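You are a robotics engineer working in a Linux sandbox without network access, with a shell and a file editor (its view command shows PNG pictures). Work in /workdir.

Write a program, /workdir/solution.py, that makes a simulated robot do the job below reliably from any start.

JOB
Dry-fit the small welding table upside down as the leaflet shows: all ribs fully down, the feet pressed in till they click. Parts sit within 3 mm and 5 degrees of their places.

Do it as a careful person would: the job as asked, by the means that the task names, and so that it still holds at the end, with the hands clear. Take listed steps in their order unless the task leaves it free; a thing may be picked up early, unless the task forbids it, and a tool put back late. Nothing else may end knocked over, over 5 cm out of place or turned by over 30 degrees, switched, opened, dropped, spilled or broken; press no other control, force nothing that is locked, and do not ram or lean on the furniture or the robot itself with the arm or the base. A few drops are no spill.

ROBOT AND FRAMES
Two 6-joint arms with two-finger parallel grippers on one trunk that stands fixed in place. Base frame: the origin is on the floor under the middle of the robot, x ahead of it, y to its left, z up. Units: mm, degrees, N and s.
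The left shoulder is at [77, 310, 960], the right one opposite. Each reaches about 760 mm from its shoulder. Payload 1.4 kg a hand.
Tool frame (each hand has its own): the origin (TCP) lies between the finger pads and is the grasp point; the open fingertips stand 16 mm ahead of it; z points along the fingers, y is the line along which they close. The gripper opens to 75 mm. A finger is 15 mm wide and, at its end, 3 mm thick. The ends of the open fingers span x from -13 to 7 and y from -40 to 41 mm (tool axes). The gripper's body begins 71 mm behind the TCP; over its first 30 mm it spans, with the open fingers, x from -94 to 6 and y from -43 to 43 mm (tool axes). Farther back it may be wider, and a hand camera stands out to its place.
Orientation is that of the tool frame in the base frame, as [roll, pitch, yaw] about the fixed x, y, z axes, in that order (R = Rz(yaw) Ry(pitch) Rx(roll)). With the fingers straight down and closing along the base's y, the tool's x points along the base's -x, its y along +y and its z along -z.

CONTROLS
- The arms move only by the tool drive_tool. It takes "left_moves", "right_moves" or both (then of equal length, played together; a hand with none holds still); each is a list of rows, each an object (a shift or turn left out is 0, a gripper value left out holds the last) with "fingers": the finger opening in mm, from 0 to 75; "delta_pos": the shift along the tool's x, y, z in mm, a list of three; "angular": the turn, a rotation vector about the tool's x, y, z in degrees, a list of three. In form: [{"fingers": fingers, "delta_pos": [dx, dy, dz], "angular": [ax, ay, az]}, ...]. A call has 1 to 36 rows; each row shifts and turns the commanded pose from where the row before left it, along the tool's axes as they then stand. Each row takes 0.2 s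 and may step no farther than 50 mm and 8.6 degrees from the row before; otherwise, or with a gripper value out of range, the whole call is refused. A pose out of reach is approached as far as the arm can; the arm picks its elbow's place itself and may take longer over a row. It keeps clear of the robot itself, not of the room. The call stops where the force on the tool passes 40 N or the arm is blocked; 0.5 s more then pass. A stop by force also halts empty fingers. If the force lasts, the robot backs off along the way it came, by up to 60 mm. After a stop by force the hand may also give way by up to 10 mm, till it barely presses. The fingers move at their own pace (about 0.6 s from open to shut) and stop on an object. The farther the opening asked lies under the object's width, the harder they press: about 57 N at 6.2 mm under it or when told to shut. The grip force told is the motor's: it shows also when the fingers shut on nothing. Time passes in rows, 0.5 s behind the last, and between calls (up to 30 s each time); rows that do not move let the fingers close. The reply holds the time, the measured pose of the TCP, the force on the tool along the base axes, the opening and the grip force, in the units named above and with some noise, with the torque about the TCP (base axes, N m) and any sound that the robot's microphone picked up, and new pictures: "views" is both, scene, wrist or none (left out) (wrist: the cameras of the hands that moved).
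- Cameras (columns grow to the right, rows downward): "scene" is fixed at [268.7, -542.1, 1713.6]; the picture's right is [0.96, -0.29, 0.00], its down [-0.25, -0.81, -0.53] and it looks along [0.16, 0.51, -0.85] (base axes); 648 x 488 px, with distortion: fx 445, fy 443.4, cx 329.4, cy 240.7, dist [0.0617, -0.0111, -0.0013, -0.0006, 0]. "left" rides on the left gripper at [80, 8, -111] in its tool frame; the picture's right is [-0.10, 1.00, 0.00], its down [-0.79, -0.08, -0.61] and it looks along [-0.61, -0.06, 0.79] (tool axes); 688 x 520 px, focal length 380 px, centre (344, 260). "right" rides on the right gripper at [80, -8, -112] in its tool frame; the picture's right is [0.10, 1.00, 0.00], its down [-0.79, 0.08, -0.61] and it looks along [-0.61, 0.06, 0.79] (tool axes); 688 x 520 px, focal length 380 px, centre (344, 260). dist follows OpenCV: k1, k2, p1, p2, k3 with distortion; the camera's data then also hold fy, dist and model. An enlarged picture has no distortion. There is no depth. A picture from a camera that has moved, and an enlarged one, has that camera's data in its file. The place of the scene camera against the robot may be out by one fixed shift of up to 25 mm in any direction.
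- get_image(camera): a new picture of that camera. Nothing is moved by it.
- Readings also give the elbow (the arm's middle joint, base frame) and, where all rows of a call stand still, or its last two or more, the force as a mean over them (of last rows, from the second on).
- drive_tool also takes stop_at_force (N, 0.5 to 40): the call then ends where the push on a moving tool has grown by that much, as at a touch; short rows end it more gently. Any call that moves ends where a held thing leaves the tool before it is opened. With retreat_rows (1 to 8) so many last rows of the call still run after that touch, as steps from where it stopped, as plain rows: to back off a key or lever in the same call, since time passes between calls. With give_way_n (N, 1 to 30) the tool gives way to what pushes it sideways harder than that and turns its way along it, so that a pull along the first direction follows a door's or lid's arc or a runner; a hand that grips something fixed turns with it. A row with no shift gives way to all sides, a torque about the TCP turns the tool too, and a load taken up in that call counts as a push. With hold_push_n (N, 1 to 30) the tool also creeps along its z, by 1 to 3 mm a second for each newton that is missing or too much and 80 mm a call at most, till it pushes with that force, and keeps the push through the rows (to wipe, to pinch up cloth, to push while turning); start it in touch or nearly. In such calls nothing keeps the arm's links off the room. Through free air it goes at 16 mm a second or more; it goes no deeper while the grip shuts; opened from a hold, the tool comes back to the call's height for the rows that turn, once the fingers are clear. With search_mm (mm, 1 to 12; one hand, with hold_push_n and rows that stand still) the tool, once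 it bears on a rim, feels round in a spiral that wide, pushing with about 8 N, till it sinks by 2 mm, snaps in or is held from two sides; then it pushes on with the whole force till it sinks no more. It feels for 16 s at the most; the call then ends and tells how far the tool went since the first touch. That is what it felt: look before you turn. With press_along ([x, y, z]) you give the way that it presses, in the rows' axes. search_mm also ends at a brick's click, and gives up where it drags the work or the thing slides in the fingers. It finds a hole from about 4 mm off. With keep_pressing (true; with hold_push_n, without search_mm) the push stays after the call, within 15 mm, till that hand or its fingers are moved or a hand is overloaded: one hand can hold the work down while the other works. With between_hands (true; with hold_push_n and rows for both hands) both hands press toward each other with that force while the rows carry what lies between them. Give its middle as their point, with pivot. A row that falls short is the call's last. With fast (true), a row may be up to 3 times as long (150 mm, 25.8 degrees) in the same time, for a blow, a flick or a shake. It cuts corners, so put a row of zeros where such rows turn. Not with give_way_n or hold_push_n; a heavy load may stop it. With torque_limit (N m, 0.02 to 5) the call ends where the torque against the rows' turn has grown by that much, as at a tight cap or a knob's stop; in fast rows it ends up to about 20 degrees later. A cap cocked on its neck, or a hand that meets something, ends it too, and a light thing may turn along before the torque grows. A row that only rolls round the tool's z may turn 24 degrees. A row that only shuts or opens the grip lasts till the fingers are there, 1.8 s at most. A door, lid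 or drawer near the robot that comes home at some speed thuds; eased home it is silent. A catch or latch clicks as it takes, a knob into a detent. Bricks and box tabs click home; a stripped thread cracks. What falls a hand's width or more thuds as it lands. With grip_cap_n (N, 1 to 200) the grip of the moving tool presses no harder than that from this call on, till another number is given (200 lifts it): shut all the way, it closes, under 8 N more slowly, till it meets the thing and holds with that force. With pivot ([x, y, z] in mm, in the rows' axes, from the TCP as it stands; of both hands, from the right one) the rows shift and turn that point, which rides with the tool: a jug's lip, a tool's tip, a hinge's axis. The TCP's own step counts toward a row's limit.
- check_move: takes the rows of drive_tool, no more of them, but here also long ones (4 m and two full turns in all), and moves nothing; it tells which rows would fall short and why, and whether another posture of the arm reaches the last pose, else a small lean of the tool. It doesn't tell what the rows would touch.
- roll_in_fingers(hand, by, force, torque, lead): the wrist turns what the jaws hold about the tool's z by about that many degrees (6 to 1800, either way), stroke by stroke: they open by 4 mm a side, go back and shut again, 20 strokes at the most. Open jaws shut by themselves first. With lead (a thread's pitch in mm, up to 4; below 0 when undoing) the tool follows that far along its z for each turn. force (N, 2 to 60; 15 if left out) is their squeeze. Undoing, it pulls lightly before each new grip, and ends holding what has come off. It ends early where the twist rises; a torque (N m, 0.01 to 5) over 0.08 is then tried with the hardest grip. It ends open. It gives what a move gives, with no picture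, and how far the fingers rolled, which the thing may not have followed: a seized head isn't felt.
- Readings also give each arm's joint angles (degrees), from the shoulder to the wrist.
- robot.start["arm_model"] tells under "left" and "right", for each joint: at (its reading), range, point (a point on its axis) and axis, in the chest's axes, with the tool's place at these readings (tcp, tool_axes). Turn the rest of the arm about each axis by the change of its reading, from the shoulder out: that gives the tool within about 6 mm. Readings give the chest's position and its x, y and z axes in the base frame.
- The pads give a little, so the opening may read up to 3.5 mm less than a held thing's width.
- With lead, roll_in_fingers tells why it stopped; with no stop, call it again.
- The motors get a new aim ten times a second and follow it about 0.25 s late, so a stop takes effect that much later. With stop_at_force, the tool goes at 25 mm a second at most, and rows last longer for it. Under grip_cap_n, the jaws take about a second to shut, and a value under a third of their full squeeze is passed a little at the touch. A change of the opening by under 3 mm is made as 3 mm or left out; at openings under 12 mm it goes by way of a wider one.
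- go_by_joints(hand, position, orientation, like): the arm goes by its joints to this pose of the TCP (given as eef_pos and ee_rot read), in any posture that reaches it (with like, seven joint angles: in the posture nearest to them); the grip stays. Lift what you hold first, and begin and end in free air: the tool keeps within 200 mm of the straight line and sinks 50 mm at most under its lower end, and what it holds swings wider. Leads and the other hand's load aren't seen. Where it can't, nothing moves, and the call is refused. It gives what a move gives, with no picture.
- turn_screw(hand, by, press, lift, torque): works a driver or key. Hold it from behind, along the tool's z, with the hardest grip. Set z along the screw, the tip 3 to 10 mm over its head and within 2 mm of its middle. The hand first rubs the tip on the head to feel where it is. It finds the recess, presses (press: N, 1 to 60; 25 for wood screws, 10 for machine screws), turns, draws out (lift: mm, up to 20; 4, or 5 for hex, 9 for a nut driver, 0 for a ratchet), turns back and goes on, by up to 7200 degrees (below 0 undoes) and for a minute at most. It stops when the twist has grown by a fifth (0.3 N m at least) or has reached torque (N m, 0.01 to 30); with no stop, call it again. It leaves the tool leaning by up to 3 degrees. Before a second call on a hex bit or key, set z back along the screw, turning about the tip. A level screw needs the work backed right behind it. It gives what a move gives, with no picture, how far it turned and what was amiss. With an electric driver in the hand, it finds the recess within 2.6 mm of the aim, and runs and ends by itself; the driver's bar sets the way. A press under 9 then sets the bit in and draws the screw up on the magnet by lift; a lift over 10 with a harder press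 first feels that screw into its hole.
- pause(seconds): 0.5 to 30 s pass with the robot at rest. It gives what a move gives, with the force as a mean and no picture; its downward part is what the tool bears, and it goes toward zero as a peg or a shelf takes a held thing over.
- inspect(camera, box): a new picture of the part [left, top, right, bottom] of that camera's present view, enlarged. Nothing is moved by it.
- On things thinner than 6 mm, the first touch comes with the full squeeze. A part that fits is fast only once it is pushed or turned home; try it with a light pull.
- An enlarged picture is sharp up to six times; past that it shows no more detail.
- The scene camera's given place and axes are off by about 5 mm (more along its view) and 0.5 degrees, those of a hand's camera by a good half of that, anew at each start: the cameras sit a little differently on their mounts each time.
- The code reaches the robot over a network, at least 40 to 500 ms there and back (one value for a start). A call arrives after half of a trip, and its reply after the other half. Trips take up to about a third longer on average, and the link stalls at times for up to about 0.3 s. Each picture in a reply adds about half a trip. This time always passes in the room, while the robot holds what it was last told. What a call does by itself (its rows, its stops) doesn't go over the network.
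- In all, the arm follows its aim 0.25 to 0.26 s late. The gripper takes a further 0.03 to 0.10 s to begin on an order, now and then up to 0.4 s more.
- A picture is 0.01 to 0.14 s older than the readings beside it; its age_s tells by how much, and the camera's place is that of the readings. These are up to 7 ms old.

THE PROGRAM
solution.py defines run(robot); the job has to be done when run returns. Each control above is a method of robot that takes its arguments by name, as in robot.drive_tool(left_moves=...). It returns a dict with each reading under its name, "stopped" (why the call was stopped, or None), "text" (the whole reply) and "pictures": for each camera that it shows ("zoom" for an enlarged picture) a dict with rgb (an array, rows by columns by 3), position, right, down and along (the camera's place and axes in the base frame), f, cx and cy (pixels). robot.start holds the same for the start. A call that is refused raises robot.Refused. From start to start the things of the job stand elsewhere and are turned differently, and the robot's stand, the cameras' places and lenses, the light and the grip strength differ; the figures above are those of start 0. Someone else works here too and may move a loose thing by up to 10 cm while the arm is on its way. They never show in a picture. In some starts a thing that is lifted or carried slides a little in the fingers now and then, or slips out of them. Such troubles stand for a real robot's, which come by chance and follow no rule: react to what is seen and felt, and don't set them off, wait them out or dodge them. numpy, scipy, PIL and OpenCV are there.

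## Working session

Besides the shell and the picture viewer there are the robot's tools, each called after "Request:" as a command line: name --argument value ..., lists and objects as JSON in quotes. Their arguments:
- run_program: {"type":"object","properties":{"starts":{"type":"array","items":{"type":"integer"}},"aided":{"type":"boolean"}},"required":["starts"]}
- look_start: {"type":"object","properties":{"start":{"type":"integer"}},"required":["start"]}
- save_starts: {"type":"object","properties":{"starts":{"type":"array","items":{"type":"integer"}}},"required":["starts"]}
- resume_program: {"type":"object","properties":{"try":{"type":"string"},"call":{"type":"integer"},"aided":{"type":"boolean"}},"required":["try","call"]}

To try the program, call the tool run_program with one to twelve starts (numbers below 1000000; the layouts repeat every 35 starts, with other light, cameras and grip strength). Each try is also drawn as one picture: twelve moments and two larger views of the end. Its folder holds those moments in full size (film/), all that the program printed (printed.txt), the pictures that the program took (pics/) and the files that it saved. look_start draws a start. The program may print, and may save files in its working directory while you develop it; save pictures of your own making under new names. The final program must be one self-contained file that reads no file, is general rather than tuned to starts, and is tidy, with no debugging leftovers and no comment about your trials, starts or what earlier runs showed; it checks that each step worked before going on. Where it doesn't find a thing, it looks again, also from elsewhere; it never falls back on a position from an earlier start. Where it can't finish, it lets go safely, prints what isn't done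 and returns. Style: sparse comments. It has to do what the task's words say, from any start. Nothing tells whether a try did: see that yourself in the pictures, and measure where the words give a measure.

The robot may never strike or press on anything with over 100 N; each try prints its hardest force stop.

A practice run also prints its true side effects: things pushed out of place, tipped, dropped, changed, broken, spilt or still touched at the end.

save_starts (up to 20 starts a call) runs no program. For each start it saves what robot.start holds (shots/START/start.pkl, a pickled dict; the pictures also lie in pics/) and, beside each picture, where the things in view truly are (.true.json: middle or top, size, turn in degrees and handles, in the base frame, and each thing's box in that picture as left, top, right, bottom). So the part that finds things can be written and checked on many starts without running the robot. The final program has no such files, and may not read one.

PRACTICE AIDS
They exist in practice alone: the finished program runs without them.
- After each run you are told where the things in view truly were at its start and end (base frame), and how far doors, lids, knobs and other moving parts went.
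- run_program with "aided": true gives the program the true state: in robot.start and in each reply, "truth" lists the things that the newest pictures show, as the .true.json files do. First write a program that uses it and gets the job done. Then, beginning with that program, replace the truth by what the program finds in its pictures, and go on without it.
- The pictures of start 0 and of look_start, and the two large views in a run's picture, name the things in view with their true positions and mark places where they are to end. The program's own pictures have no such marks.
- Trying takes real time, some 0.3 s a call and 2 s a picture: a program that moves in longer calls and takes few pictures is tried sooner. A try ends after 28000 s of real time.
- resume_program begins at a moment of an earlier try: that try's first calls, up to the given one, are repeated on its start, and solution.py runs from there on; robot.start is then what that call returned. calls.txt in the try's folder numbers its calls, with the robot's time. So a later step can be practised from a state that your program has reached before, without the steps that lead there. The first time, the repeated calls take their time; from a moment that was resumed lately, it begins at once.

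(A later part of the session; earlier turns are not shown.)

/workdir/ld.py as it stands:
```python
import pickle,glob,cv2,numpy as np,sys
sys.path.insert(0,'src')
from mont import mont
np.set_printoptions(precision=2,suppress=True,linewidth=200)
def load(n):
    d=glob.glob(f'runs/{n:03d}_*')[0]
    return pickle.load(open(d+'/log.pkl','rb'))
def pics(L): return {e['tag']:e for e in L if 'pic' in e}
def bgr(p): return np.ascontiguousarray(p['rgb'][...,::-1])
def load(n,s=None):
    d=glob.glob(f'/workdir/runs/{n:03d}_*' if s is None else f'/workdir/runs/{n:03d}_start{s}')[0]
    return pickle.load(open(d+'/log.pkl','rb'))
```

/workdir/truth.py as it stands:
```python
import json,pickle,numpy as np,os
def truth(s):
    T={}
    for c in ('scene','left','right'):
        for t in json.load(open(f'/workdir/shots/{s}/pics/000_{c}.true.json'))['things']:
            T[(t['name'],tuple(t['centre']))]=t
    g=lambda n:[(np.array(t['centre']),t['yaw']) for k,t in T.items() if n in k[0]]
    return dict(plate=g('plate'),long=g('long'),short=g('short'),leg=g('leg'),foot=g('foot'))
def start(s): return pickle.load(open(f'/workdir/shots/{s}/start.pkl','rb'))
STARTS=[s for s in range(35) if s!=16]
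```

View /workdir/runs/038_start49/film.png

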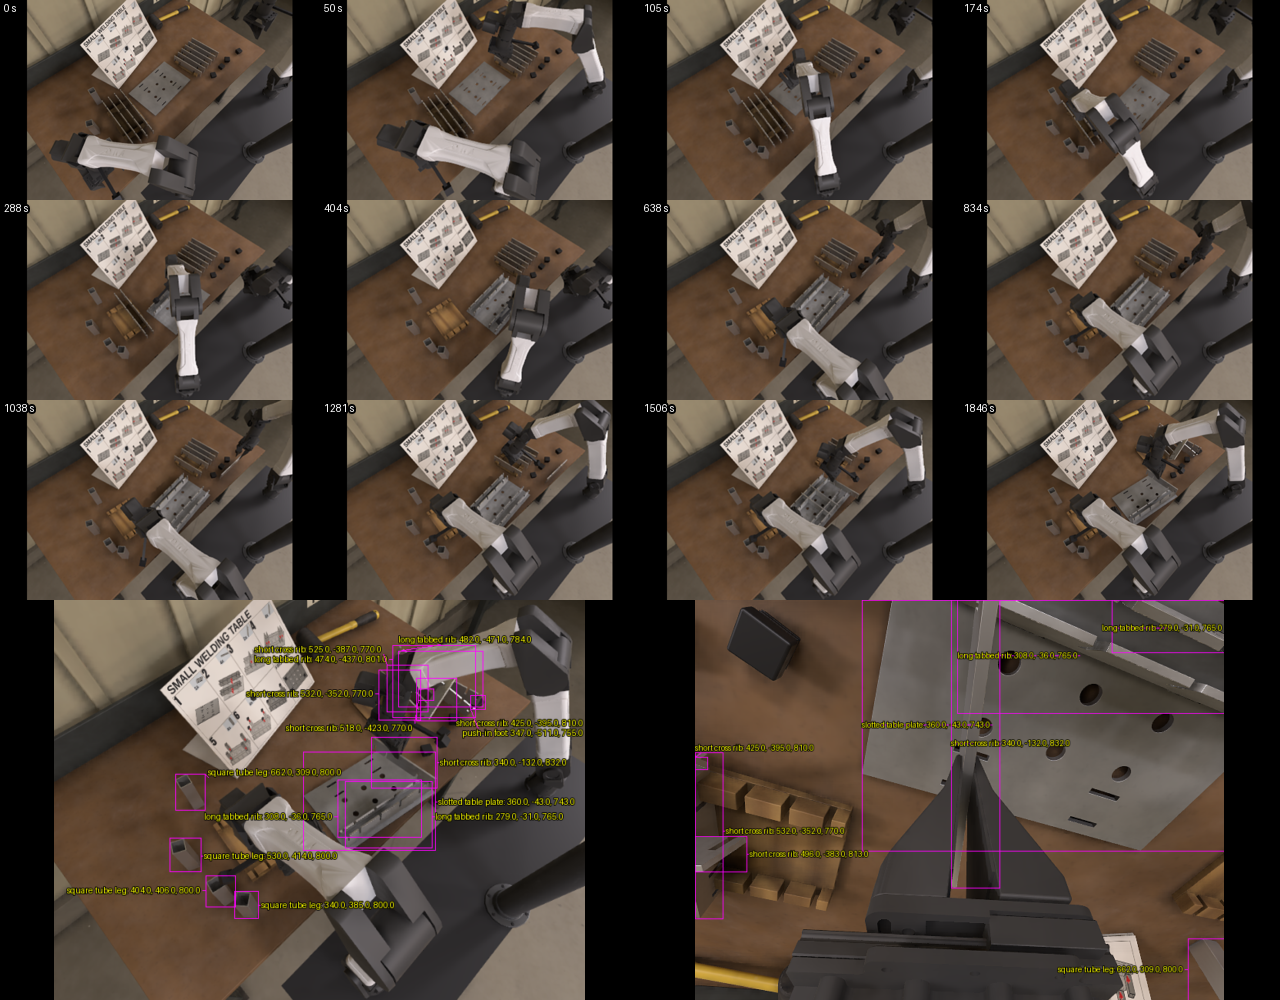

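```bash
cd /workdir && cat > mont.py <<'E'
import sys,cv2,numpy as np
d=sys.argv[1]; ims=[cv2.imread('runs/%s/ov/%03d.jpg'%(d,int(n))) for n in sys.argv[2:]]
for im,n in zip(ims,sys.argv[2:]): cv2.putText(im,n,(5,25),0,.8,(0,255,255),2)
while len(ims)%2: ims.append(0*ims[0])
cv2.imwrite('/tmp/m.png',np.vstack([np.hstack(ims[i:i+2]) for i in range(0,len(ims),2)]))
E
python mont.py 038_start49 62 63 64 83; grep -n "gather\|HOP cross\|spot cross\|TROUBLE" runs/038_start49/log.txt | cut -c1-200;  grep -h "spot cross\|spot long" runs/03[5-8]_start*/log.txt | awk '{gsub(/\[/,""); x=$8; if (x<0) x=-x; if (x>6) print FILENAME, $0}' | cut -c1-120
```

```text
1:50 84 gather long 0 [26.1 25.4 24.6 24.1]
2:50 84 gather cross 0 [38.8 37.7 37.7 37.1 36.2 35.4]
3:50 84 gather leg 0 [23.5 21.9 21.8 21.7]
4:50 84 gather foot 0 [28.0 28.0 27.5 26.5]
169:182 418 HOP cross right True 3.62 [474.1 -233.6 791.9] [349.8 -31.0 790.0] [-1.7 -20.0] 5.00 [0.0 0.0 0.0]
172:186 433 spot cross 0.91 84.55 0.89 [20.9 0.9 0.6 -0.4 0.3 -0.0] #62
269:253 595 TROUBLE Jammed('a part does not go in') [<FrameSummary file <string>, line 29 in trials>] 
277:262 623 HOP cross right True 3.34 [292.4 -420.4 784.5] [349.4 -31.0 790.0] [-0.9 -10.0] 5.00 [0.0 0.0 0.0]
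279:264 628 spot cross 0.88 107.80 0.88 [-4.4 -0.3 0.3 2.9 0.2 0.0] #85
377:333 792 TROUBLE Jammed('a part does not go in') [<FrameSummary file <string>, line 29 in trials>] 
387:342 820 HOP cross right True 4.10 [292.8 -420.1 784.8] [349.6 -30.7 790.0] [-14.9 -10.0] 5.00 [0.0 0.0 0.0]
389:344 824 spot cross 0.81 88.15 0.78 [-1.6 0.2 0.2 3.4 0.2 -0.2] #108
492:418 1005 TROUBLE Jammed('a part does not go in') [<FrameSummary file <string>, line 29 in trials>] 
502:427 1033 HOP cross right True 4.10 [291.3 -421.2 784.7] [349.4 -30.6 790.0] [0.0 0.0] 5.00 [0.0 0.0 0.0]
504:429 1038 spot cross 0.75 106.95 0.73 [-3.0 -0.2 0.4 2.4 0.1 0.1] #131
613:509 1237 TROUBLE Jammed('a part does not go in') [<FrameSummary file <string>, line 29 in trials>] 
625:520 1273 HOP cross right True 4.22 [470.0 -197.8 792.3] [349.4 -31.0 790.0] [-15.7 -20.0] 5.00 [0.0 0.0 0.0]
627:523 1282 spot cross 0.83 84.64 0.81 [11.5 1.1 0.2 -0.2 0.1 0.1] #154
660:546 1332 HOP cross right True 4.72 [478.3 -269.3 791.8] [344.3 34.6 790.0] [-15.7 -20.0] 5.00 [0.0 0.0 0.0]
662:549 1342 spot cross 0.90 88.17 0.90 [5.1 -0.4 0.6 -1.0 -0.3 -0.1] #163
695:573 1395 HOP cross right True 3.82 [251.2 -422.2 785.8] [358.0 -133.1 790.0] [13.1 -10.0] 5.00 [0.0 0.0 0.0]
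697:576 1407 spot cross 0.72 102.42 0.72 [1.9 0.4 0.3 3.1 0.1 0.2] #172
800:650 1585 TROUBLE Jammed('a part does not go in') [<FrameSummary file <string>, line 29 in trials>] 
809:659 1613 HOP cross right True 4.09 [291.8 -419.9 784.3] [357.8 -132.6 790.0] [12.3 -20.0] 5.00 [0.0 0.0 0.0]
811:661 1617 spot cross 0.90 95.45 0.86 [-4.7 -1.2 0.2 3.7 0.2 -0.5] #195
911:732 1782 TROUBLE Jammed('a part does not go in') [<FrameSummary file <string>, line 29 in trials>] 
922:742 1814 HOP cross right True 4.18 [291.9 -421.0 789.5] [358.0 -132.4 790.0] [-14.0 0.0] 5.00 [0.0 0.0 0.0]
924:745 1824 spot cross 0.88 109.87 0.86 [0.0 0.2 -0.0 3.3 0.0 -0.1] #218
934:753 1846 TROUBLE Trouble('the part or the plate is out of sight') [<FrameSummary file <string>, line 29 in trials>] 
- 265 704 spot cross 0.86 89.59 0.86 12.0 -0.0 0.4 -0.5 0.4 -0.1] #90
- 292 813 spot cross 0.89 86.14 0.88 12.3 -1.0 0.4 -0.2 0.2 -0.1] #104
- 479 1315 spot cross 0.97 71.09 0.97 -12.2 -4.6 0.4 0.1 -0.6 -0.0] #155
- 307 805 spot cross 0.97 78.49 0.93 9.0 1.3 0.1 -0.4 0.0 0.0] #100
- 192 477 spot cross 0.94 83.85 0.93 13.4 1.2 0.7 -0.5 0.5 0.3] #62
- 275 690 spot cross 0.88 86.31 0.87 10.0 0.1 0.8 -0.6 0.1 0.4] #89
- 182 460 spot cross 0.89 75.58 0.88 11.9 -0.0 -0.1 0.4 0.5 0.3] #68
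- 239 602 spot cross 0.93 76.30 0.93 9.7 -1.4 -0.2 -0.6 0.5 -0.2] #86
- 326 795 spot cross 0.83 92.31 0.82 11.7 0.8 0.6 -0.3 -0.3 0.1] #107
- 79 190 spot long 0.88 80.49 0.87 8.0 -1.1 0.2 -0.0 0.3 -0.2] #32
- 259 644 spot cross 0.90 87.39 0.89 9.5 0.3 0.4 -0.7 0.4 0.1] #84
- 262 686 spot cross 0.97 63.30 0.95 7.2 -1.8 0.2 2.1 -0.2 -0.4] #90
- 299 861 spot cross 0.88 74.71 0.84 11.6 0.7 -0.1 -0.4 -0.0 -0.2] #98
- 111 243 spot long 0.94 135.01 0.93 8.3 -1.0 0.6 -1.9 -0.1 -0.0] #35
- 186 433 spot cross 0.91 84.55 0.89 20.9 0.9 0.6 -0.4 0.3 -0.0] #62
- 523 1282 spot cross 0.83 84.64 0.81 11.5 1.1 0.2 -0.2 0.1 0.1] #154
- 421 1201 spot cross 0.94 62.91 0.92 12.3 0.1 0.4 -0.1 0.2 0.1] #135
- 364 1033 spot cross 0.95 78.66 0.95 7.0 -1.4 0.8 -0.8 -0.1 0.1] #109
- 240 620 spot cross 0.98 85.66 0.97 7.2 -2.5 -0.6 1.5 0.9 -0.1] #86
- 270 697 spot cross 0.98 62.52 0.96 6.9 -2.1 0.3 0.2 0.2 0.2] #95
- 244 574 spot cross 0.98 68.03 0.94 12.5 -0.8 0.6 1.7 -0.1 -0.1] #90
- 245 581 spot cross 0.90 73.17 0.88 7.7 -0.0 0.2 -0.2 0.7 0.1] #80
```

View /tmp/m.png

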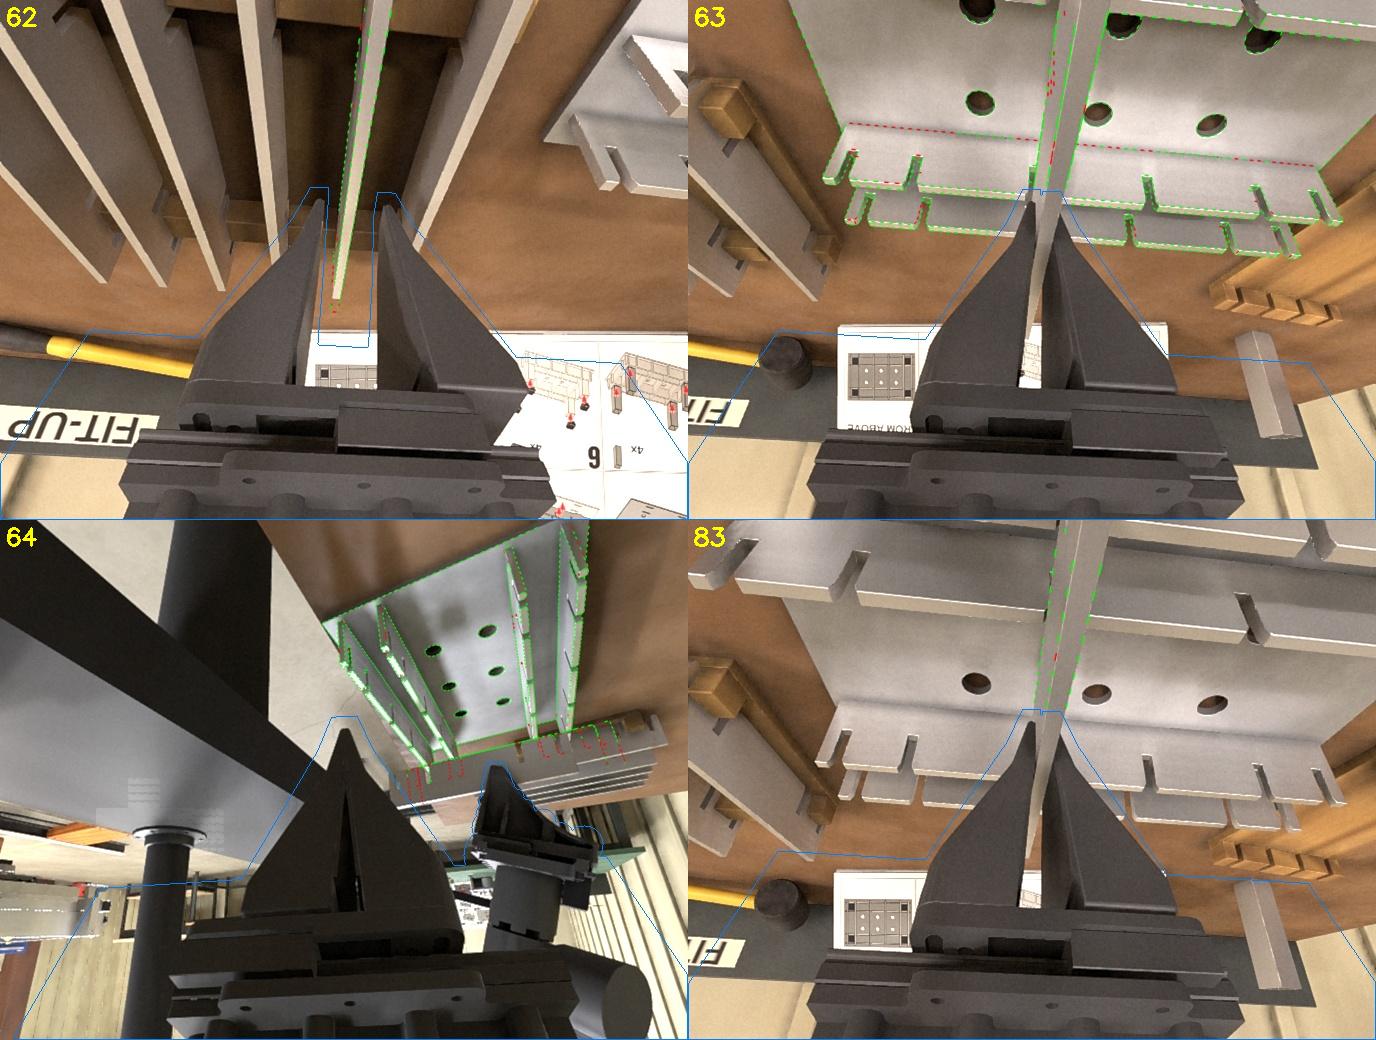

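```bash
cd /workdir && cat dbg.py dev.py | head -80; ./R 38 68 | cut -c1-600; awk '$1>=835 && $1<=905' runs/038_start68/log.txt | grep -v "still\| go \| plate \|watch\|review" | cut -c1-170 | tail -42
```

```text
from dev import *
import json
_t=open('/workdir/src/tail.py').read(); exec(_t[_t.index('def restore'):_t.index('_run = run')])
def rdir(n,s): return f'/workdir/runs/{n:03d}_start{s}'
def ck(n,s,call):
    c=max(int(os.path.basename(f)[:-4]) for f in glob.glob(rdir(n,s)+'/ck/*.pkl') if int(os.path.basename(f)[:-4])<=call)
    return restore(rdir(n,s)+f'/ck/{c}.pkl')[0]
def shot(n,s,k):
    fs=sorted((f for f in glob.glob(rdir(n,s)+'/pics/*.png') if not os.path.basename(f).startswith('000')),key=lambda f:int(os.path.basename(f).split('_')[0]))
    f=fs[k-1]; j=json.load(open(f[:-3]+'json')); j['rgb']=cv2.imread(f)[...,::-1].copy(); j['hand']=f[:-4].split('_')[-1]; return j
def view_of(job,n,s,k):
    p=shot(n,s,k); arm=job.arms[p['hand']=='right']; st=start(s%35); m0=inv(read_pose(st,arm.hand))@campose(st['pictures'][arm.hand])
    q=arm.solve(campose(p)@inv(m0)); return arm.view((p,(q,arm.gravity(q),np.zeros(6)),10))
import pickle
def views_of(job,n,s,ks):
    E={e['pic']:e for e in pickle.load(open(rdir(n,s)+'/events.pkl','rb'))}; out=[]
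    fs=sorted((f for f in glob.glob(rdir(n,s)+'/pics/*.png') if not os.path.basename(f).startswith('000')),key=lambda f:int(os.path.basename(f).split('_')[0]))
    first=min(E)
    for k in ks:
        e=E[k]; f=fs[k-first]; j=json.load(open(f[:-3]+'json')); j['rgb']=cv2.imread(f)[...,::-1].copy()
        arm=job.arms[e['hand']=='right']; v=arm.view((j,(e['q'],arm.gravity(e['q'])-e['effort'],e['slack']),e['gap'])); v.number=k; out.append(v)
    return out
def drops(n,s):
    for l in open(rdir(n,s)+'/log.txt'):
        w=l.split()
        if w[2:3]==['DROP']: yield int(w[0]),w[3],range(int(w[4]),int(w[5])+1)
import os
os.environ['OMP_NUM_THREADS']='1'; os.environ['OPENBLAS_NUM_THREADS']='1'
from ld import *
from truth import *
import time
for _f in [x for x in ('kin','shapes','fit','model','find','space','scene','plan','arm','job') if os.path.exists(f'/workdir/src/{x}.py')]: exec(compile(open(f'/workdir/src/{_f}.py').read(),_f,'exec'))
def campose(p):
    C=np.eye(4); C[:3,:3]=rotm(rotv(np.c_[p['right'],p['down'],p['along']])); C[:3,3]=p['position']; return C
def draw(v,sets=None,k=1.0,gain=1.5,mask=True):
    im=cv2.convertScaleAbs(np.ascontiguousarray(v.rgb[...,::-1]),alpha=gain)
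    if mask: 
        cs,_=cv2.findContours((~v.clear).astype(np.uint8),cv2.RETR_LIST,cv2.CHAIN_APPROX_SIMPLE); cv2.drawContours(im,cs,-1,(255,128,0),1)
    if k!=1: im=cv2.resize(im,None,fx=k,fy=k,interpolation=cv2.INTER_CUBIC)
    for e in sets or []:
        if e.view is not v or not len(e.uv): continue
        t=e.linear([])[0]; good=((np.abs(e.peak-t[:,None])<1.2)&(e.strength>.2)).any(1)
        for uv,a,n,tt,g in zip(e.uv,e.along,e.normal,t,good):
            p=(uv+n*tt+.5)*k-.5
            cv2.line(im,tuple(np.round((p-a*k*.25)*16).astype(int)),tuple(np.round((p+a*k*.25)*16).astype(int)),(0,255,0) if g else (0,0,255),1,cv2.LINE_AA,4)
    return im
def mkview(e,cov=None,tool=None):
    T=read_pose(e['r'],e['h']); 
    return View(e['pic'],tool or Node(T,spread(6,6,6,2.5,2.5,2.5) if cov is None else cov),inv(T)@campose(e['pic']),e['r'][e['h']+'_finger_gap'])
def resid(sets,kind,key,minpx=1.0,within=3.5):
    D={}
    for e in sets:
        if not len(e.uv): continue
        e.search(9,4); t=e.linear([])[0]; off=e.peak-t[:,None]; like=e.strength*np.exp(-.5*(off/within)**2); k=like.argmax(1); off=off[np.arange(len(k)),k]
        for i in range(len(k)):
            p=e.parts[e.owner[i]]
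            if p.kind!=kind or like[i,k[i]]<.3: continue
            S=p.shape.pieces; row=S[np.abs(S[:,:3]-e.local[i]).sum(1).argmin()]
            for n in (row[6:9],row[9:12]):
                kk=key(row[:3],n)
                if kk is None: continue
                a=e.view.project(apply(p.world,[row[:3],row[:3]+n*.1])); g=(a[1]-a[0])@e.normal[i]*10
                if abs(g)>minpx: D.setdefault(kk,[]).append(off[i]/g)
    for k in sorted(D):
        if len(D[k])>2: print(k,'%.2f sd %.2f n %d'%(np.median(D[k]),np.std(D[k]),len(D[k])),end=' | ')
    print()
def survey(s): return [e for e in load(12 if s<12 else 13 if s<25 else 14,s) if 'pic' in e]
def note(*a): NOTES.append(a)
NOTES=[]
== 68 ins 26
L@trials S(432 0.91 0|421,94,760|128) R11 H L@trials S(296 0.74 0|339,-247,781|78) R12 H !291:Jammeda part is not fully do R7 !865:a part has left its place  L@pick S(28 0.77 0|385,-196,808|2) S(68 0.75 0|384,-196,806|2) S(44 0.65 0|300,-335,755|89) R11 H !1142:Jammeda part does not go in  L@pick S(84 0.74 0|332,-318,751|6) 
838 2296 held foot 0.77 43.09 [0.1 -0.1 -0.2 -0.4 0.0 -0.3] [0.3 0.2 0.3 0.7 0.4 0.6] #230 #231
838 2296 held foot 0.77 43.47 [0.6 -0.2 -1.0 -0.3 -0.2 -0.3] [0.3 0.2 0.4 0.7 0.5 0.6] #230 #231
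840 2296  sits leg 0.82 61.41
841 2302 poised [1.7 2.1 17.4 6.9 -6.9 0.1]
843 2302 held foot 0.71 42.72 [0.1 -0.1 -0.0 0.1 0.0 -0.0] [0.3 0.2 0.3 0.6 0.4 0.5] #234 #235
843 2302 held foot 0.84 43.02 [0.3 -0.1 -0.3 0.2 -0.2 -0.0] [0.3 0.2 0.4 0.7 0.5 0.6] #234 #235
844 2307 poised [2.2 2.2 17.3 7.1 -6.8 0.1]
845 2310 landed [0.8 1.8 10.7 6.8 -6.7 0.2]
846 2313 pushed [-41.0 -28.1 0.1 2.1 0.2 -0.3]
847 2316 upright [-10.3 -4.9 -5.5 -0.8 2.1 -0.1]
849 2316 pressed 0.84 533.48 [1.3 0.5 0.1 0.4 -0.1 -0.2] #236
849 2316 held foot 0.79 38.86 [-0.1 0.2 -0.0 0.2 0.1 0.1] [0.3 0.2 0.4 0.7 0.4 0.6] #236 #237
849 2316 held foot 0.75 38.77 [-0.0 0.2 -0.1 0.3 0.1 0.1] [0.4 0.2 0.5 0.7 0.5 0.7] #236 #237
849 2316 seen [-11.7 -4.4 -5.7 -1.1 2.1 0.2]
851 2324 poised [1.6 1.9 17.0 7.0 -6.8 0.1]
853 2324 held foot 0.76 43.12 [0.1 -0.1 -0.0 -0.1 -0.1 -0.0] [0.3 0.2 0.4 0.6 0.4 0.5] #238 #239
853 2324 held foot 0.79 43.07 [0.1 -0.2 0.1 -0.1 -0.1 -0.0] [0.3 0.2 0.4 0.7 0.5 0.6] #238 #239
854 2329 poised [1.8 2.8 17.3 6.9 -6.9 0.1]
855 2331 landed [-0.6 1.9 9.1 6.7 -6.4 0.1]
856 2334 pushed [-41.3 -28.3 -0.7 2.2 0.4 -0.2]
857 2338 upright [-10.7 -5.0 -5.6 -1.1 2.3 0.1]
859 2338 pressed 0.83 523.41 [0.9 -0.3 0.5 0.4 -0.0 -0.1] #240
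859 2338 held foot 0.83 38.82 [0.1 0.0 -0.3 -0.1 -0.1 -0.1] [0.3 0.2 0.4 0.6 0.4 0.5] #240 #241
859 2338 held foot 0.83 38.85 [0.2 0.0 -0.5 -0.1 -0.1 -0.1] [0.4 0.2 0.5 0.7 0.5 0.6] #240 #241
859 2338 seen [-11.5 -5.6 -6.3 -1.6 2.2 0.0]
863 2347 held foot 0.80 40.36 [-0.4 0.0 0.7 0.1 0.0 0.1] [0.3 0.2 0.4 0.6 0.5 0.5] #242 #243
863 2347 held foot 0.80 39.36 [-0.6 0.0 1.0 0.2 0.1 0.1] [0.3 0.2 0.4 0.7 0.6 0.6] #242 #243
865 2347  sits leg 0.46 42.54
865 2347 check leg False 0.49 44.31 [0.1 -0.4 0.0 -0.1 0.3 0.0] #244 #245
865 2347 check leg True 0.58 52.87 [-0.2 -0.5 -3.5 -1.3 0.2 0.1] #244 #245
865 2347 TROUBLE Trouble('a part has left its place') [<FrameSummary file <string>, line 29 in trials>] 
865 2347 False
891 2397 held foot 0.96 25.72 [-0.2 0.1 0.2 -0.0 0.2 0.1] [0.4 0.2 0.5 0.6 0.4 0.5] #257
893 2405 held foot 0.92 25.76 [0.2 -0.1 -0.1 -0.2 0.2 -0.1] [0.4 0.2 0.5 0.6 0.5 0.5] #258
893 2405 held foot 0.92 25.00 [-4.6 0.5 7.4 0.3 7.6 0.2] [0.6 0.2 0.7 0.6 0.5 0.6] #258
896 2416 set down [0.5 -0.1 -0.8 0.0 -0.2 -0.2]
899 2426 HOP leg right True 3.64 [382.9 -196.7 862.5] [382.2 -196.6 866.0] [-1.7 -20.0] 30.00 [0.0 0.0 0.0]
901 2433 spot leg 0.59 70.88 0.51 [4.0 0.3 0.4 0.4 0.7 -1.1] #259
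901 2433 TROUBLE Lost leg pick
```

```bash
cd /workdir && awk '$1>=735 && $1<=840' runs/038_start68/log.txt | grep -v "still\| go \| plate \|watch\|review\|held" | cut -c1-150 | tail -62; python mont.py 038_start68 232 233 244 245
```

```text
761 2082 TRIAL foot 5 2.83 [0.4 -1.4 -1.7] 11.24
763 2088 poised [1.6 2.0 16.4 4.9 -4.8 0.1]
764 2091 landed [3.6 2.5 13.0 5.1 -5.4 0.1]
765 2094 pushed [-4.9 -4.5 10.3 5.1 -4.9 0.0]
766 2097 upright [-1.4 -0.4 3.5 -0.0 0.3 0.0]
766 2097 TRIAL foot 1 3.50 [1.1 0.7 0.2] 11.24
768 2104 poised [2.2 2.3 16.8 6.9 -6.8 -0.1]
772 2112 poised [2.9 2.5 17.3 6.9 -6.9 0.1]
773 2115 landed [3.0 3.3 13.2 7.2 -7.3 0.1]
774 2118 pushed [-4.8 -5.2 11.1 6.9 -7.2 0.4]
775 2122 upright [-1.3 -1.0 3.5 -0.2 0.4 0.2]
775 2122 TRIAL foot 2 3.45 [0.6 -0.3 -0.7] 11.33
777 2128 poised [1.8 2.3 17.0 7.0 -6.8 0.0]
778 2131 landed [4.7 3.5 13.5 7.1 -7.5 0.0]
779 2134 pushed [-6.8 -4.5 8.6 7.6 -6.9 0.4]
780 2137 upright [-1.5 -0.0 2.8 0.2 0.3 0.1]
780 2137 TRIAL foot 3 2.81 [-1.5 0.7 -0.2] 11.33
782 2144 poised [1.6 1.0 16.9 3.9 -4.0 -0.0]
785 2148 poised [1.0 1.3 16.0 4.1 -3.8 0.1]
786 2151 landed [-0.8 -0.2 10.0 3.9 -3.5 0.1]
787 2154 pushed [-24.3 -19.0 9.2 2.1 -0.9 -0.1]
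788 2158 upright [-16.5 -11.9 9.9 -2.3 3.0 0.3]
788 2158 TRIAL foot 4 9.94 [-0.1 0.4 -0.0] 10.76
790 2163 poised [0.6 1.0 15.6 3.1 -2.8 0.1]
791 2166 landed [-0.7 -0.1 9.7 2.7 -2.4 0.1]
792 2169 pushed [-16.5 -14.5 9.4 0.9 -0.7 0.3]
793 2172 upright [-10.0 -7.6 9.0 -1.5 1.7 0.3]
793 2172 TRIAL foot 0 9.02 [-1.3 0.7 0.1] 10.76
795 2178 poised [1.6 2.2 16.4 5.0 -4.8 0.1]
800 2191 poised [1.3 0.8 15.4 4.8 -4.7 -0.1]
801 2193 landed [-1.6 -0.1 7.7 4.7 -4.2 -0.2]
802 2197 pushed [-38.3 -27.3 -0.9 0.4 2.0 -0.1]
803 2200 upright [-13.5 -7.3 -5.9 -1.2 3.0 0.2]
803 2200 TRIAL foot 1 -5.86 [-1.2 -1.0 -0.3] 6.72
805 2207 poised [2.2 2.1 17.2 7.0 -6.9 0.1]
806 2210 landed [1.3 2.2 11.9 6.9 -7.0 0.1]
807 2213 pushed [-27.6 -20.1 1.7 3.8 -2.2 -0.3]
808 2216 upright [-12.7 -5.3 -5.8 -1.1 2.6 0.2]
808 2216 TRIAL foot 5 -5.82 [-0.1 0.0 0.1] 6.72
810 2224 poised [1.9 2.3 16.5 6.9 -6.9 0.1]
813 2228 poised [1.7 2.4 17.5 6.9 -6.8 -0.1]
814 2230 landed [-0.6 1.0 10.3 6.7 -6.6 -0.0]
815 2234 pushed [-39.8 -28.2 -0.8 2.3 0.2 -0.2]
816 2237 upright [-11.6 -5.7 -6.2 -1.2 2.5 0.1]
816 2237 TRIAL foot 2 -6.20 [-0.8 -0.6 0.4] 5.23
818 2244 poised [1.9 2.4 16.7 6.9 -6.8 0.2]
819 2247 landed [-0.9 0.7 9.3 6.7 -6.4 0.0]
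820 2250 pushed [-45.4 -32.5 -1.6 1.8 0.7 -0.4]
821 2253 upright [-12.0 -6.5 -5.8 -1.3 2.6 0.2]
821 2253 TRIAL foot 3 -5.78 [-1.3 -0.2 -0.3] 5.23
823 2260 poised [2.2 1.3 16.0 2.8 -2.9 0.1]
826 2264 poised [0.9 1.4 16.5 2.9 -2.9 0.2]
827 2267 landed [-3.3 -0.4 8.0 2.6 -2.3 0.2]
828 2270 pushed [-38.3 -26.9 1.1 -1.5 4.0 -0.1]
829 2274 upright [-11.1 -5.4 -5.3 -1.2 2.4 0.2]
829 2274 TRIAL foot 0 -5.34 [0.7 1.4 1.2] 5.19
831 2280 poised [1.5 1.0 16.5 3.8 -4.0 0.1]
832 2283 landed [-1.2 -0.6 8.6 3.5 -3.5 -0.1]
833 2286 pushed [-49.9 -35.5 0.7 -1.6 4.6 0.0]
834 2290 upright [-11.7 -5.4 -6.0 -1.1 2.5 0.3]
834 2290 TRIAL foot 4 -6.04 [0.1 1.4 0.2] 5.19
840 2296  sits leg 0.82 61.41
```

View /tmp/m.png

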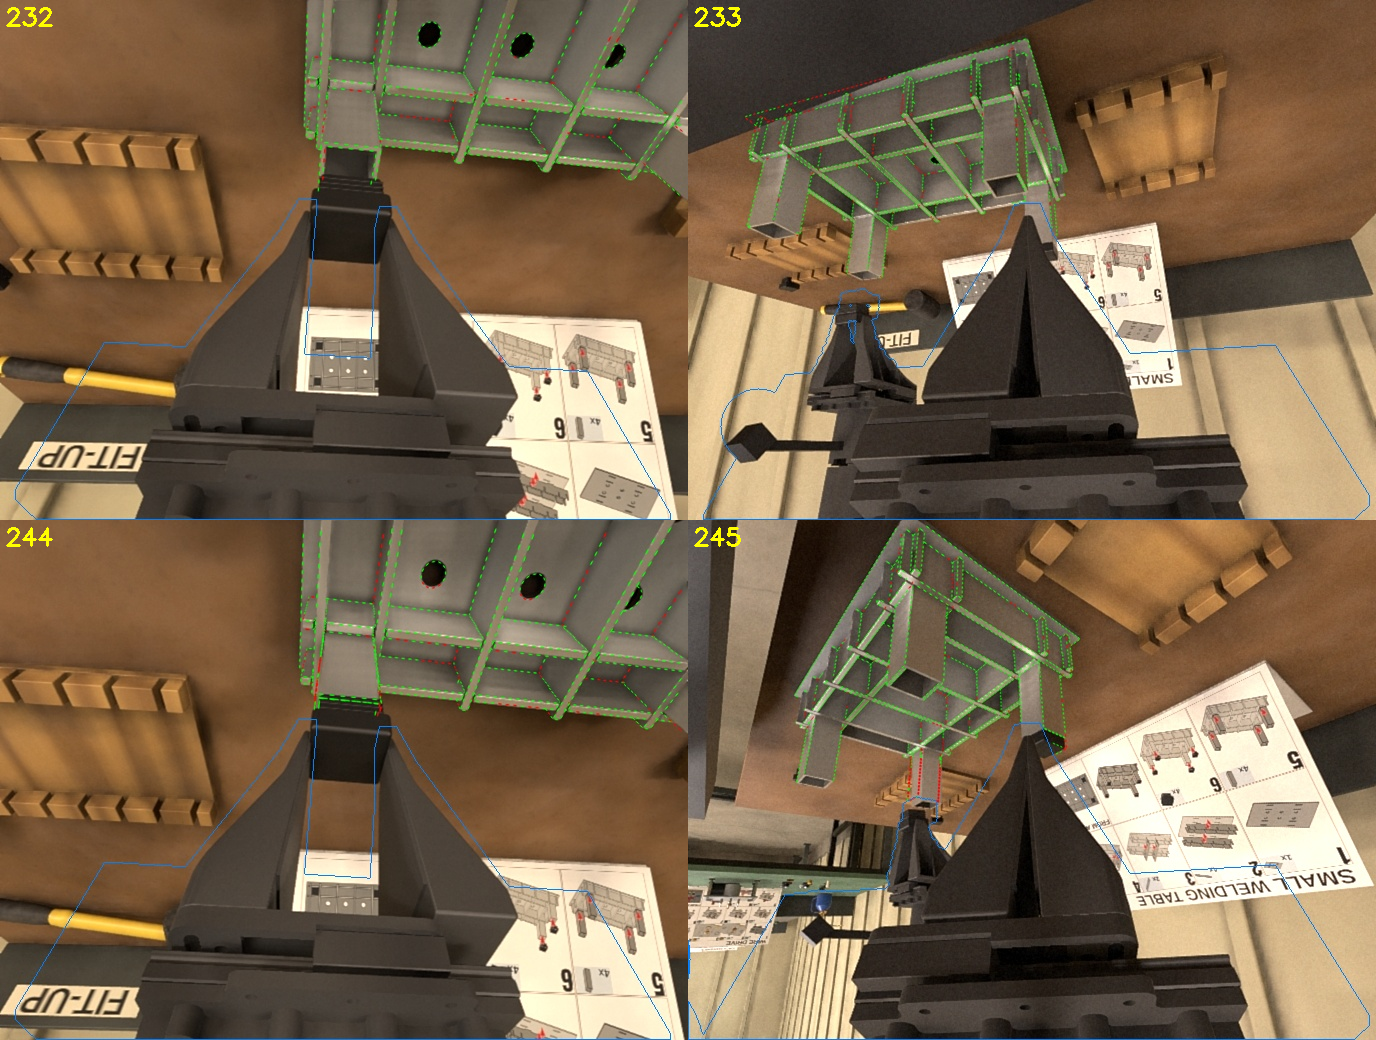

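```bash
cd /workdir && python - <<'E'
import cv2,numpy as np,glob,os
fs=sorted((f for f in glob.glob('runs/038_start68/pics/*.png') if not os.path.basename(f).startswith('000')),key=lambda f:int(os.path.basename(f).split('_')[0]))
def crop(k,box,ov=False):
    im=cv2.imread('runs/038_start68/ov/%03d.jpg'%k) if ov else cv2.convertScaleAbs(cv2.imread(fs[k-1]),alpha=1.6)
    im=cv2.resize(im[box[1]:box[1]+200,box[0]:box[0]+200],None,fx=2.2,fy=2.2,interpolation=cv2.INTER_CUBIC); cv2.putText(im,str(k),(5,25),0,.8,(0,255,255),2); return im
a=[crop(234,(250,70),1),crop(236,(250,70)),crop(236,(250,70),1)]
b=[crop(235,(80,160),1),crop(237,(80,160)),crop(245,(140,150))]
cv2.imwrite('/tmp/m.png',np.vstack([np.hstack(a),np.hstack(b)]))
E
```

```text
(no output)
```

View /tmp/m.png

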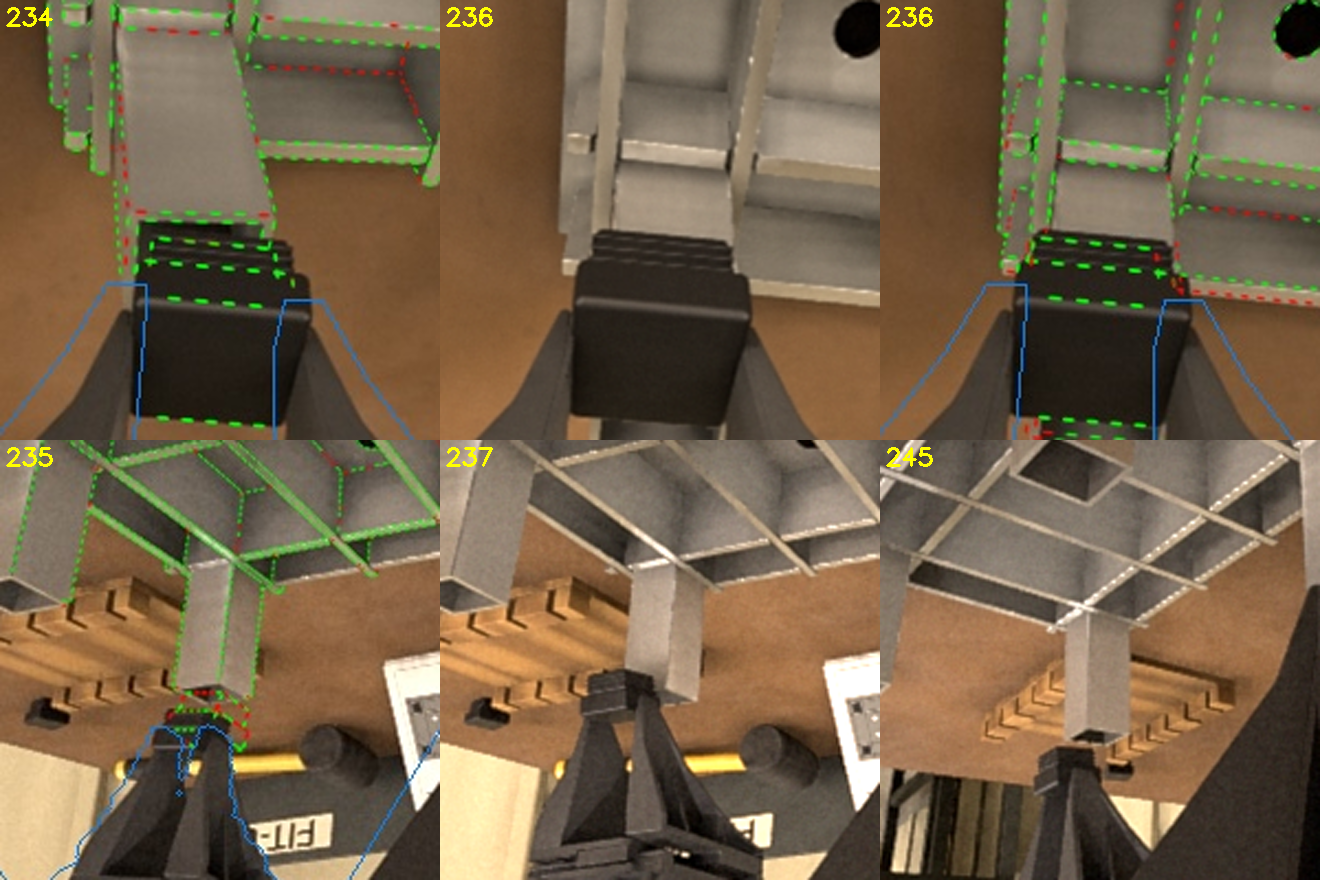

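```bash
cd /workdir && awk '$1>=764 && $1<=800' runs/038_start68/log.txt | grep  "held\|REPLY\|TRIAL" | cut -c1-150;  awk '$1>=1040 && $1<=1160' runs/038_start68/log.txt | grep -v "still\| go \| plate \|watch\|review\|poised" | cut -c1-130 | tail -60; python - <<'E'
import pickle
E=pickle.load(open('/workdir/runs/038_start68/events.pkl','rb'))
print([(e['pic'],e['gap']) for e in E if 214<=e['pic']<=240 and e['held']])
E
```

```text
766 2097 TRIAL foot 1 3.50 [1.1 0.7 0.2] 11.24
770 2104 held foot 0.78 32.53 [0.1 -0.1 -0.2 0.1 0.1 0.0] [0.3 0.2 0.4 0.6 0.5 0.6] #220 #221
770 2104 held foot 0.82 33.37 [2.1 0.0 -4.3 0.3 -0.8 0.3] [0.4 0.2 0.4 0.7 0.6 0.7] #220 #221
775 2122 TRIAL foot 2 3.45 [0.6 -0.3 -0.7] 11.33
780 2137 TRIAL foot 3 2.81 [-1.5 0.7 -0.2] 11.33
784 2144 held foot 0.75 33.93 [0.0 0.2 0.0 -0.0 -0.3 0.0] [0.3 0.2 0.4 0.6 0.5 0.6] #222 #223
784 2144 held foot 0.84 32.89 [2.0 0.4 -4.2 0.3 -0.6 0.2] [0.4 0.2 0.4 0.7 0.6 0.7] #222 #223
788 2158 TRIAL foot 4 9.94 [-0.1 0.4 -0.0] 10.76
793 2172 TRIAL foot 0 9.02 [-1.3 0.7 0.1] 10.76
797 2178 held foot 0.69 36.62 [0.1 0.1 -0.1 -0.1 -0.4 -0.0] [0.3 0.2 0.4 0.6 0.5 0.6] #224 #225
797 2178 held foot 0.76 30.15 [6.7 -0.4 -6.9 -0.2 -4.0 0.2] [0.5 0.3 0.6 0.8 0.7 0.7] #224 #225
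1080 3018 held foot 0.79 42.40 [-0.2 -0.1 0.2 -0.1 0.5 0.1] [0.2 0.2 0.3 0.5 0.4 0.4] #306 #307
1080 3018 held foot 0.80 42.44 [-0.3 -0.1 0.3 -0.1 0.7 0.2] [0.2 0.2 0.4 0.6 0.5 0.5] #306 #307
1083 3029 landed [0.5 2.2 8.4 -4.4 -4.8 0.1]
1084 3032 pushed [-28.2 37.8 1.1 1.8 -0.4 -1.1]
1085 3036 upright [-12.4 25.5 -5.8 5.2 2.2 -0.7]
1085 3036 TRIAL foot 1 -5.75 [-0.2 -1.1 -0.5] 1.05
1088 3045 landed [0.9 1.8 8.3 -2.2 -2.9 0.1]
1089 3048 pushed [-28.1 38.0 2.9 3.8 1.7 -0.9]
1090 3052 upright [-15.9 16.7 -3.1 3.3 3.1 -0.7]
1090 3052 TRIAL foot 0 -3.05 [2.0 -1.4 -1.6] 1.05
1094 3058 held foot 0.76 41.61 [0.0 -0.1 0.0 -0.0 -0.4 0.0] [0.2 0.2 0.3 0.5 0.4 0.4] #308 #309
1094 3058 held foot 0.75 41.34 [-0.4 -0.1 0.6 0.1 -0.5 0.1] [0.2 0.2 0.4 0.6 0.5 0.5] #308 #309
1096 3058  sits leg 0.93 57.51
1099 3064 held foot 0.80 42.05 [0.3 -0.1 -0.4 -0.3 -0.4 -0.1] [0.2 0.2 0.3 0.5 0.4 0.4] #312 #313
1099 3064 held foot 0.75 42.33 [1.0 -0.1 -1.7 -0.3 -0.7 -0.0] [0.2 0.2 0.4 0.6 0.5 0.5] #312 #313
1101 3071 landed [2.0 -1.3 10.2 -6.6 -7.0 -0.1]
1102 3075 pushed [-30.2 39.3 1.5 0.0 -1.7 -1.2]
1103 3078 upright [-12.7 21.8 -3.3 4.4 2.4 -0.8]
1105 3078 pressed 0.84 536.90 [0.9 1.1 0.4 -0.3 0.4 0.0] #314
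1105 3078 held foot 0.74 40.86 [-0.2 -0.1 0.1 -0.0 0.1 0.0] [0.2 0.2 0.3 0.5 0.4 0.4] #314 #315
1105 3078 held foot 0.77 40.05 [-0.3 -0.0 0.2 0.0 0.1 0.0] [0.2 0.2 0.4 0.6 0.5 0.5] #314 #315
1105 3078 seen [-14.0 23.2 -3.4 4.6 2.8 -0.8]
1109 3086 held foot 0.82 41.84 [-0.1 0.1 0.2 -0.2 0.7 0.1] [0.2 0.2 0.3 0.5 0.4 0.4] #316 #317
1109 3086 held foot 0.85 41.38 [-0.2 0.1 0.5 -0.3 1.1 0.1] [0.2 0.2 0.4 0.6 0.5 0.5] #316 #317
1112 3096 landed [2.2 -1.0 10.5 -6.8 -7.0 -0.0]
1113 3100 pushed [-29.6 39.0 1.7 -0.0 -1.8 -1.4]
1114 3103 upright [-14.3 22.1 -3.0 4.4 2.4 -0.9]
1116 3103 pressed 0.83 543.58 [1.3 0.8 0.5 -0.4 0.2 0.1] #318
1116 3103 held foot 0.75 40.17 [0.3 -0.2 -0.4 -0.2 -0.5 -0.1] [0.2 0.2 0.3 0.5 0.4 0.4] #318 #319
1116 3103 held foot 0.81 40.31 [0.6 -0.3 -1.1 -0.4 -0.8 -0.1] [0.2 0.2 0.4 0.6 0.5 0.5] #318 #319
1116 3103 seen [-14.9 22.9 -4.5 4.4 1.8 -1.2]
1120 3113 held foot 0.88 41.08 [0.2 0.0 -0.2 -0.1 0.1 -0.1] [0.2 0.2 0.3 0.6 0.4 0.4] #320 #321
1120 3113 held foot 0.88 42.09 [0.2 -0.0 -0.3 -0.2 0.1 -0.2] [0.2 0.2 0.4 0.6 0.5 0.5] #320 #321
1122 3113  sits leg 0.90 43.17
1125 3119 held foot 0.75 40.82 [-0.1 0.1 0.2 0.0 -0.1 -0.1] [0.2 0.2 0.3 0.6 0.4 0.4] #324 #325
1125 3119 held foot 0.75 39.38 [-0.7 0.3 0.0 0.1 -3.3 -0.2] [0.2 0.2 0.4 0.7 0.5 0.5] #324 #325
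1127 3126 landed [1.9 0.8 9.8 -6.5 -6.8 -0.1]
1128 3129 pushed [-30.2 40.5 2.0 0.1 -1.9 -1.3]
1129 3133 upright [-11.3 21.8 -4.2 4.2 2.0 -0.6]
1131 3133 pressed 0.82 540.26 [0.6 0.6 0.2 -0.5 0.0 0.0] #326
1131 3133 held foot 0.87 38.45 [-0.1 0.2 0.0 0.3 -0.0 0.2] [0.2 0.2 0.3 0.6 0.4 0.4] #326 #327
1131 3133 held foot 0.88 38.95 [-0.0 -0.2 -0.1 -0.5 -0.1 0.0] [0.2 0.2 0.4 0.6 0.5 0.5] #326 #327
1131 3133 seen [-12.2 23.0 -4.3 5.0 2.1 -0.5]
1135 3140 held foot 0.79 40.45 [-0.1 0.0 0.3 -0.1 0.6 0.0] [0.2 0.2 0.3 0.5 0.4 0.4] #328 #329
1135 3140 held foot 0.86 41.03 [-0.4 0.1 0.7 -0.3 1.4 0.2] [0.2 0.2 0.4 0.6 0.5 0.5] #328 #329
1137 3147 landed [2.3 0.7 9.5 -6.6 -6.8 0.1]
1138 3151 pushed [-30.3 39.3 1.7 -0.1 -1.7 -1.3]
1139 3154 upright [-13.9 22.0 -3.2 4.6 2.8 -0.8]
1141 3154 pressed 0.80 541.31 [1.6 1.0 0.2 -0.4 0.1 0.1] #330
1141 3154 held foot 0.85 37.85 [0.4 0.1 -0.7 0.1 -0.9 0.0] [0.2 0.2 0.3 0.6 0.4 0.4] #330 #331
1141 3154 held foot 0.93 39.76 [0.6 0.4 -1.0 -0.5 -1.3 -0.4] [0.2 0.2 0.3 0.6 0.5 0.5] #330 #331
1141 3154 seen [-14.6 23.6 -4.3 4.5 1.6 -1.4]
1142 3157 False
1143 3157 held foot 0.94 28.32 [-0.3 -0.2 0.5 -0.7 0.2 -0.4] [0.3 0.2 0.5 0.6 0.4 0.5] #332
1146 3168 held foot 0.76 27.40 [-0.3 -0.0 0.5 -0.1 0.3 -0.1] [0.3 0.2 0.5 0.6 0.4 0.4] #333
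1146 3168 held foot 0.94 26.80 [-1.6 -0.3 1.4 0.2 -3.1 -0.2] [0.4 0.2 0.8 0.6 0.5 0.5] #333
1148 3175 set down [0.0 -1.0 -2.8 -0.2 -0.1 -0.1]
1151 3186 HOP foot right True 4.44 [337.3 -324.4 761.2] [382.1 -196.9 878.0] [-4.0 -24.0] 29.60 [0.0 0.0 0.0]
1154 3195 spot foot 0.58 41.15 0.34 [-1.2 1.2 0.1 0.0 0.0 2.4] #334
1154 3195 TROUBLE Lost foot pick
[(216, 28.9), (218, 28.9), (220, 28.9), (222, 28.9), (224, 28.9), (226, 28.9), (228, 28.9), (230, 28.9), (232, 28.9), (234, 28.9), (236, 28.9), (238, 28.9), (240, 28.9)]
```

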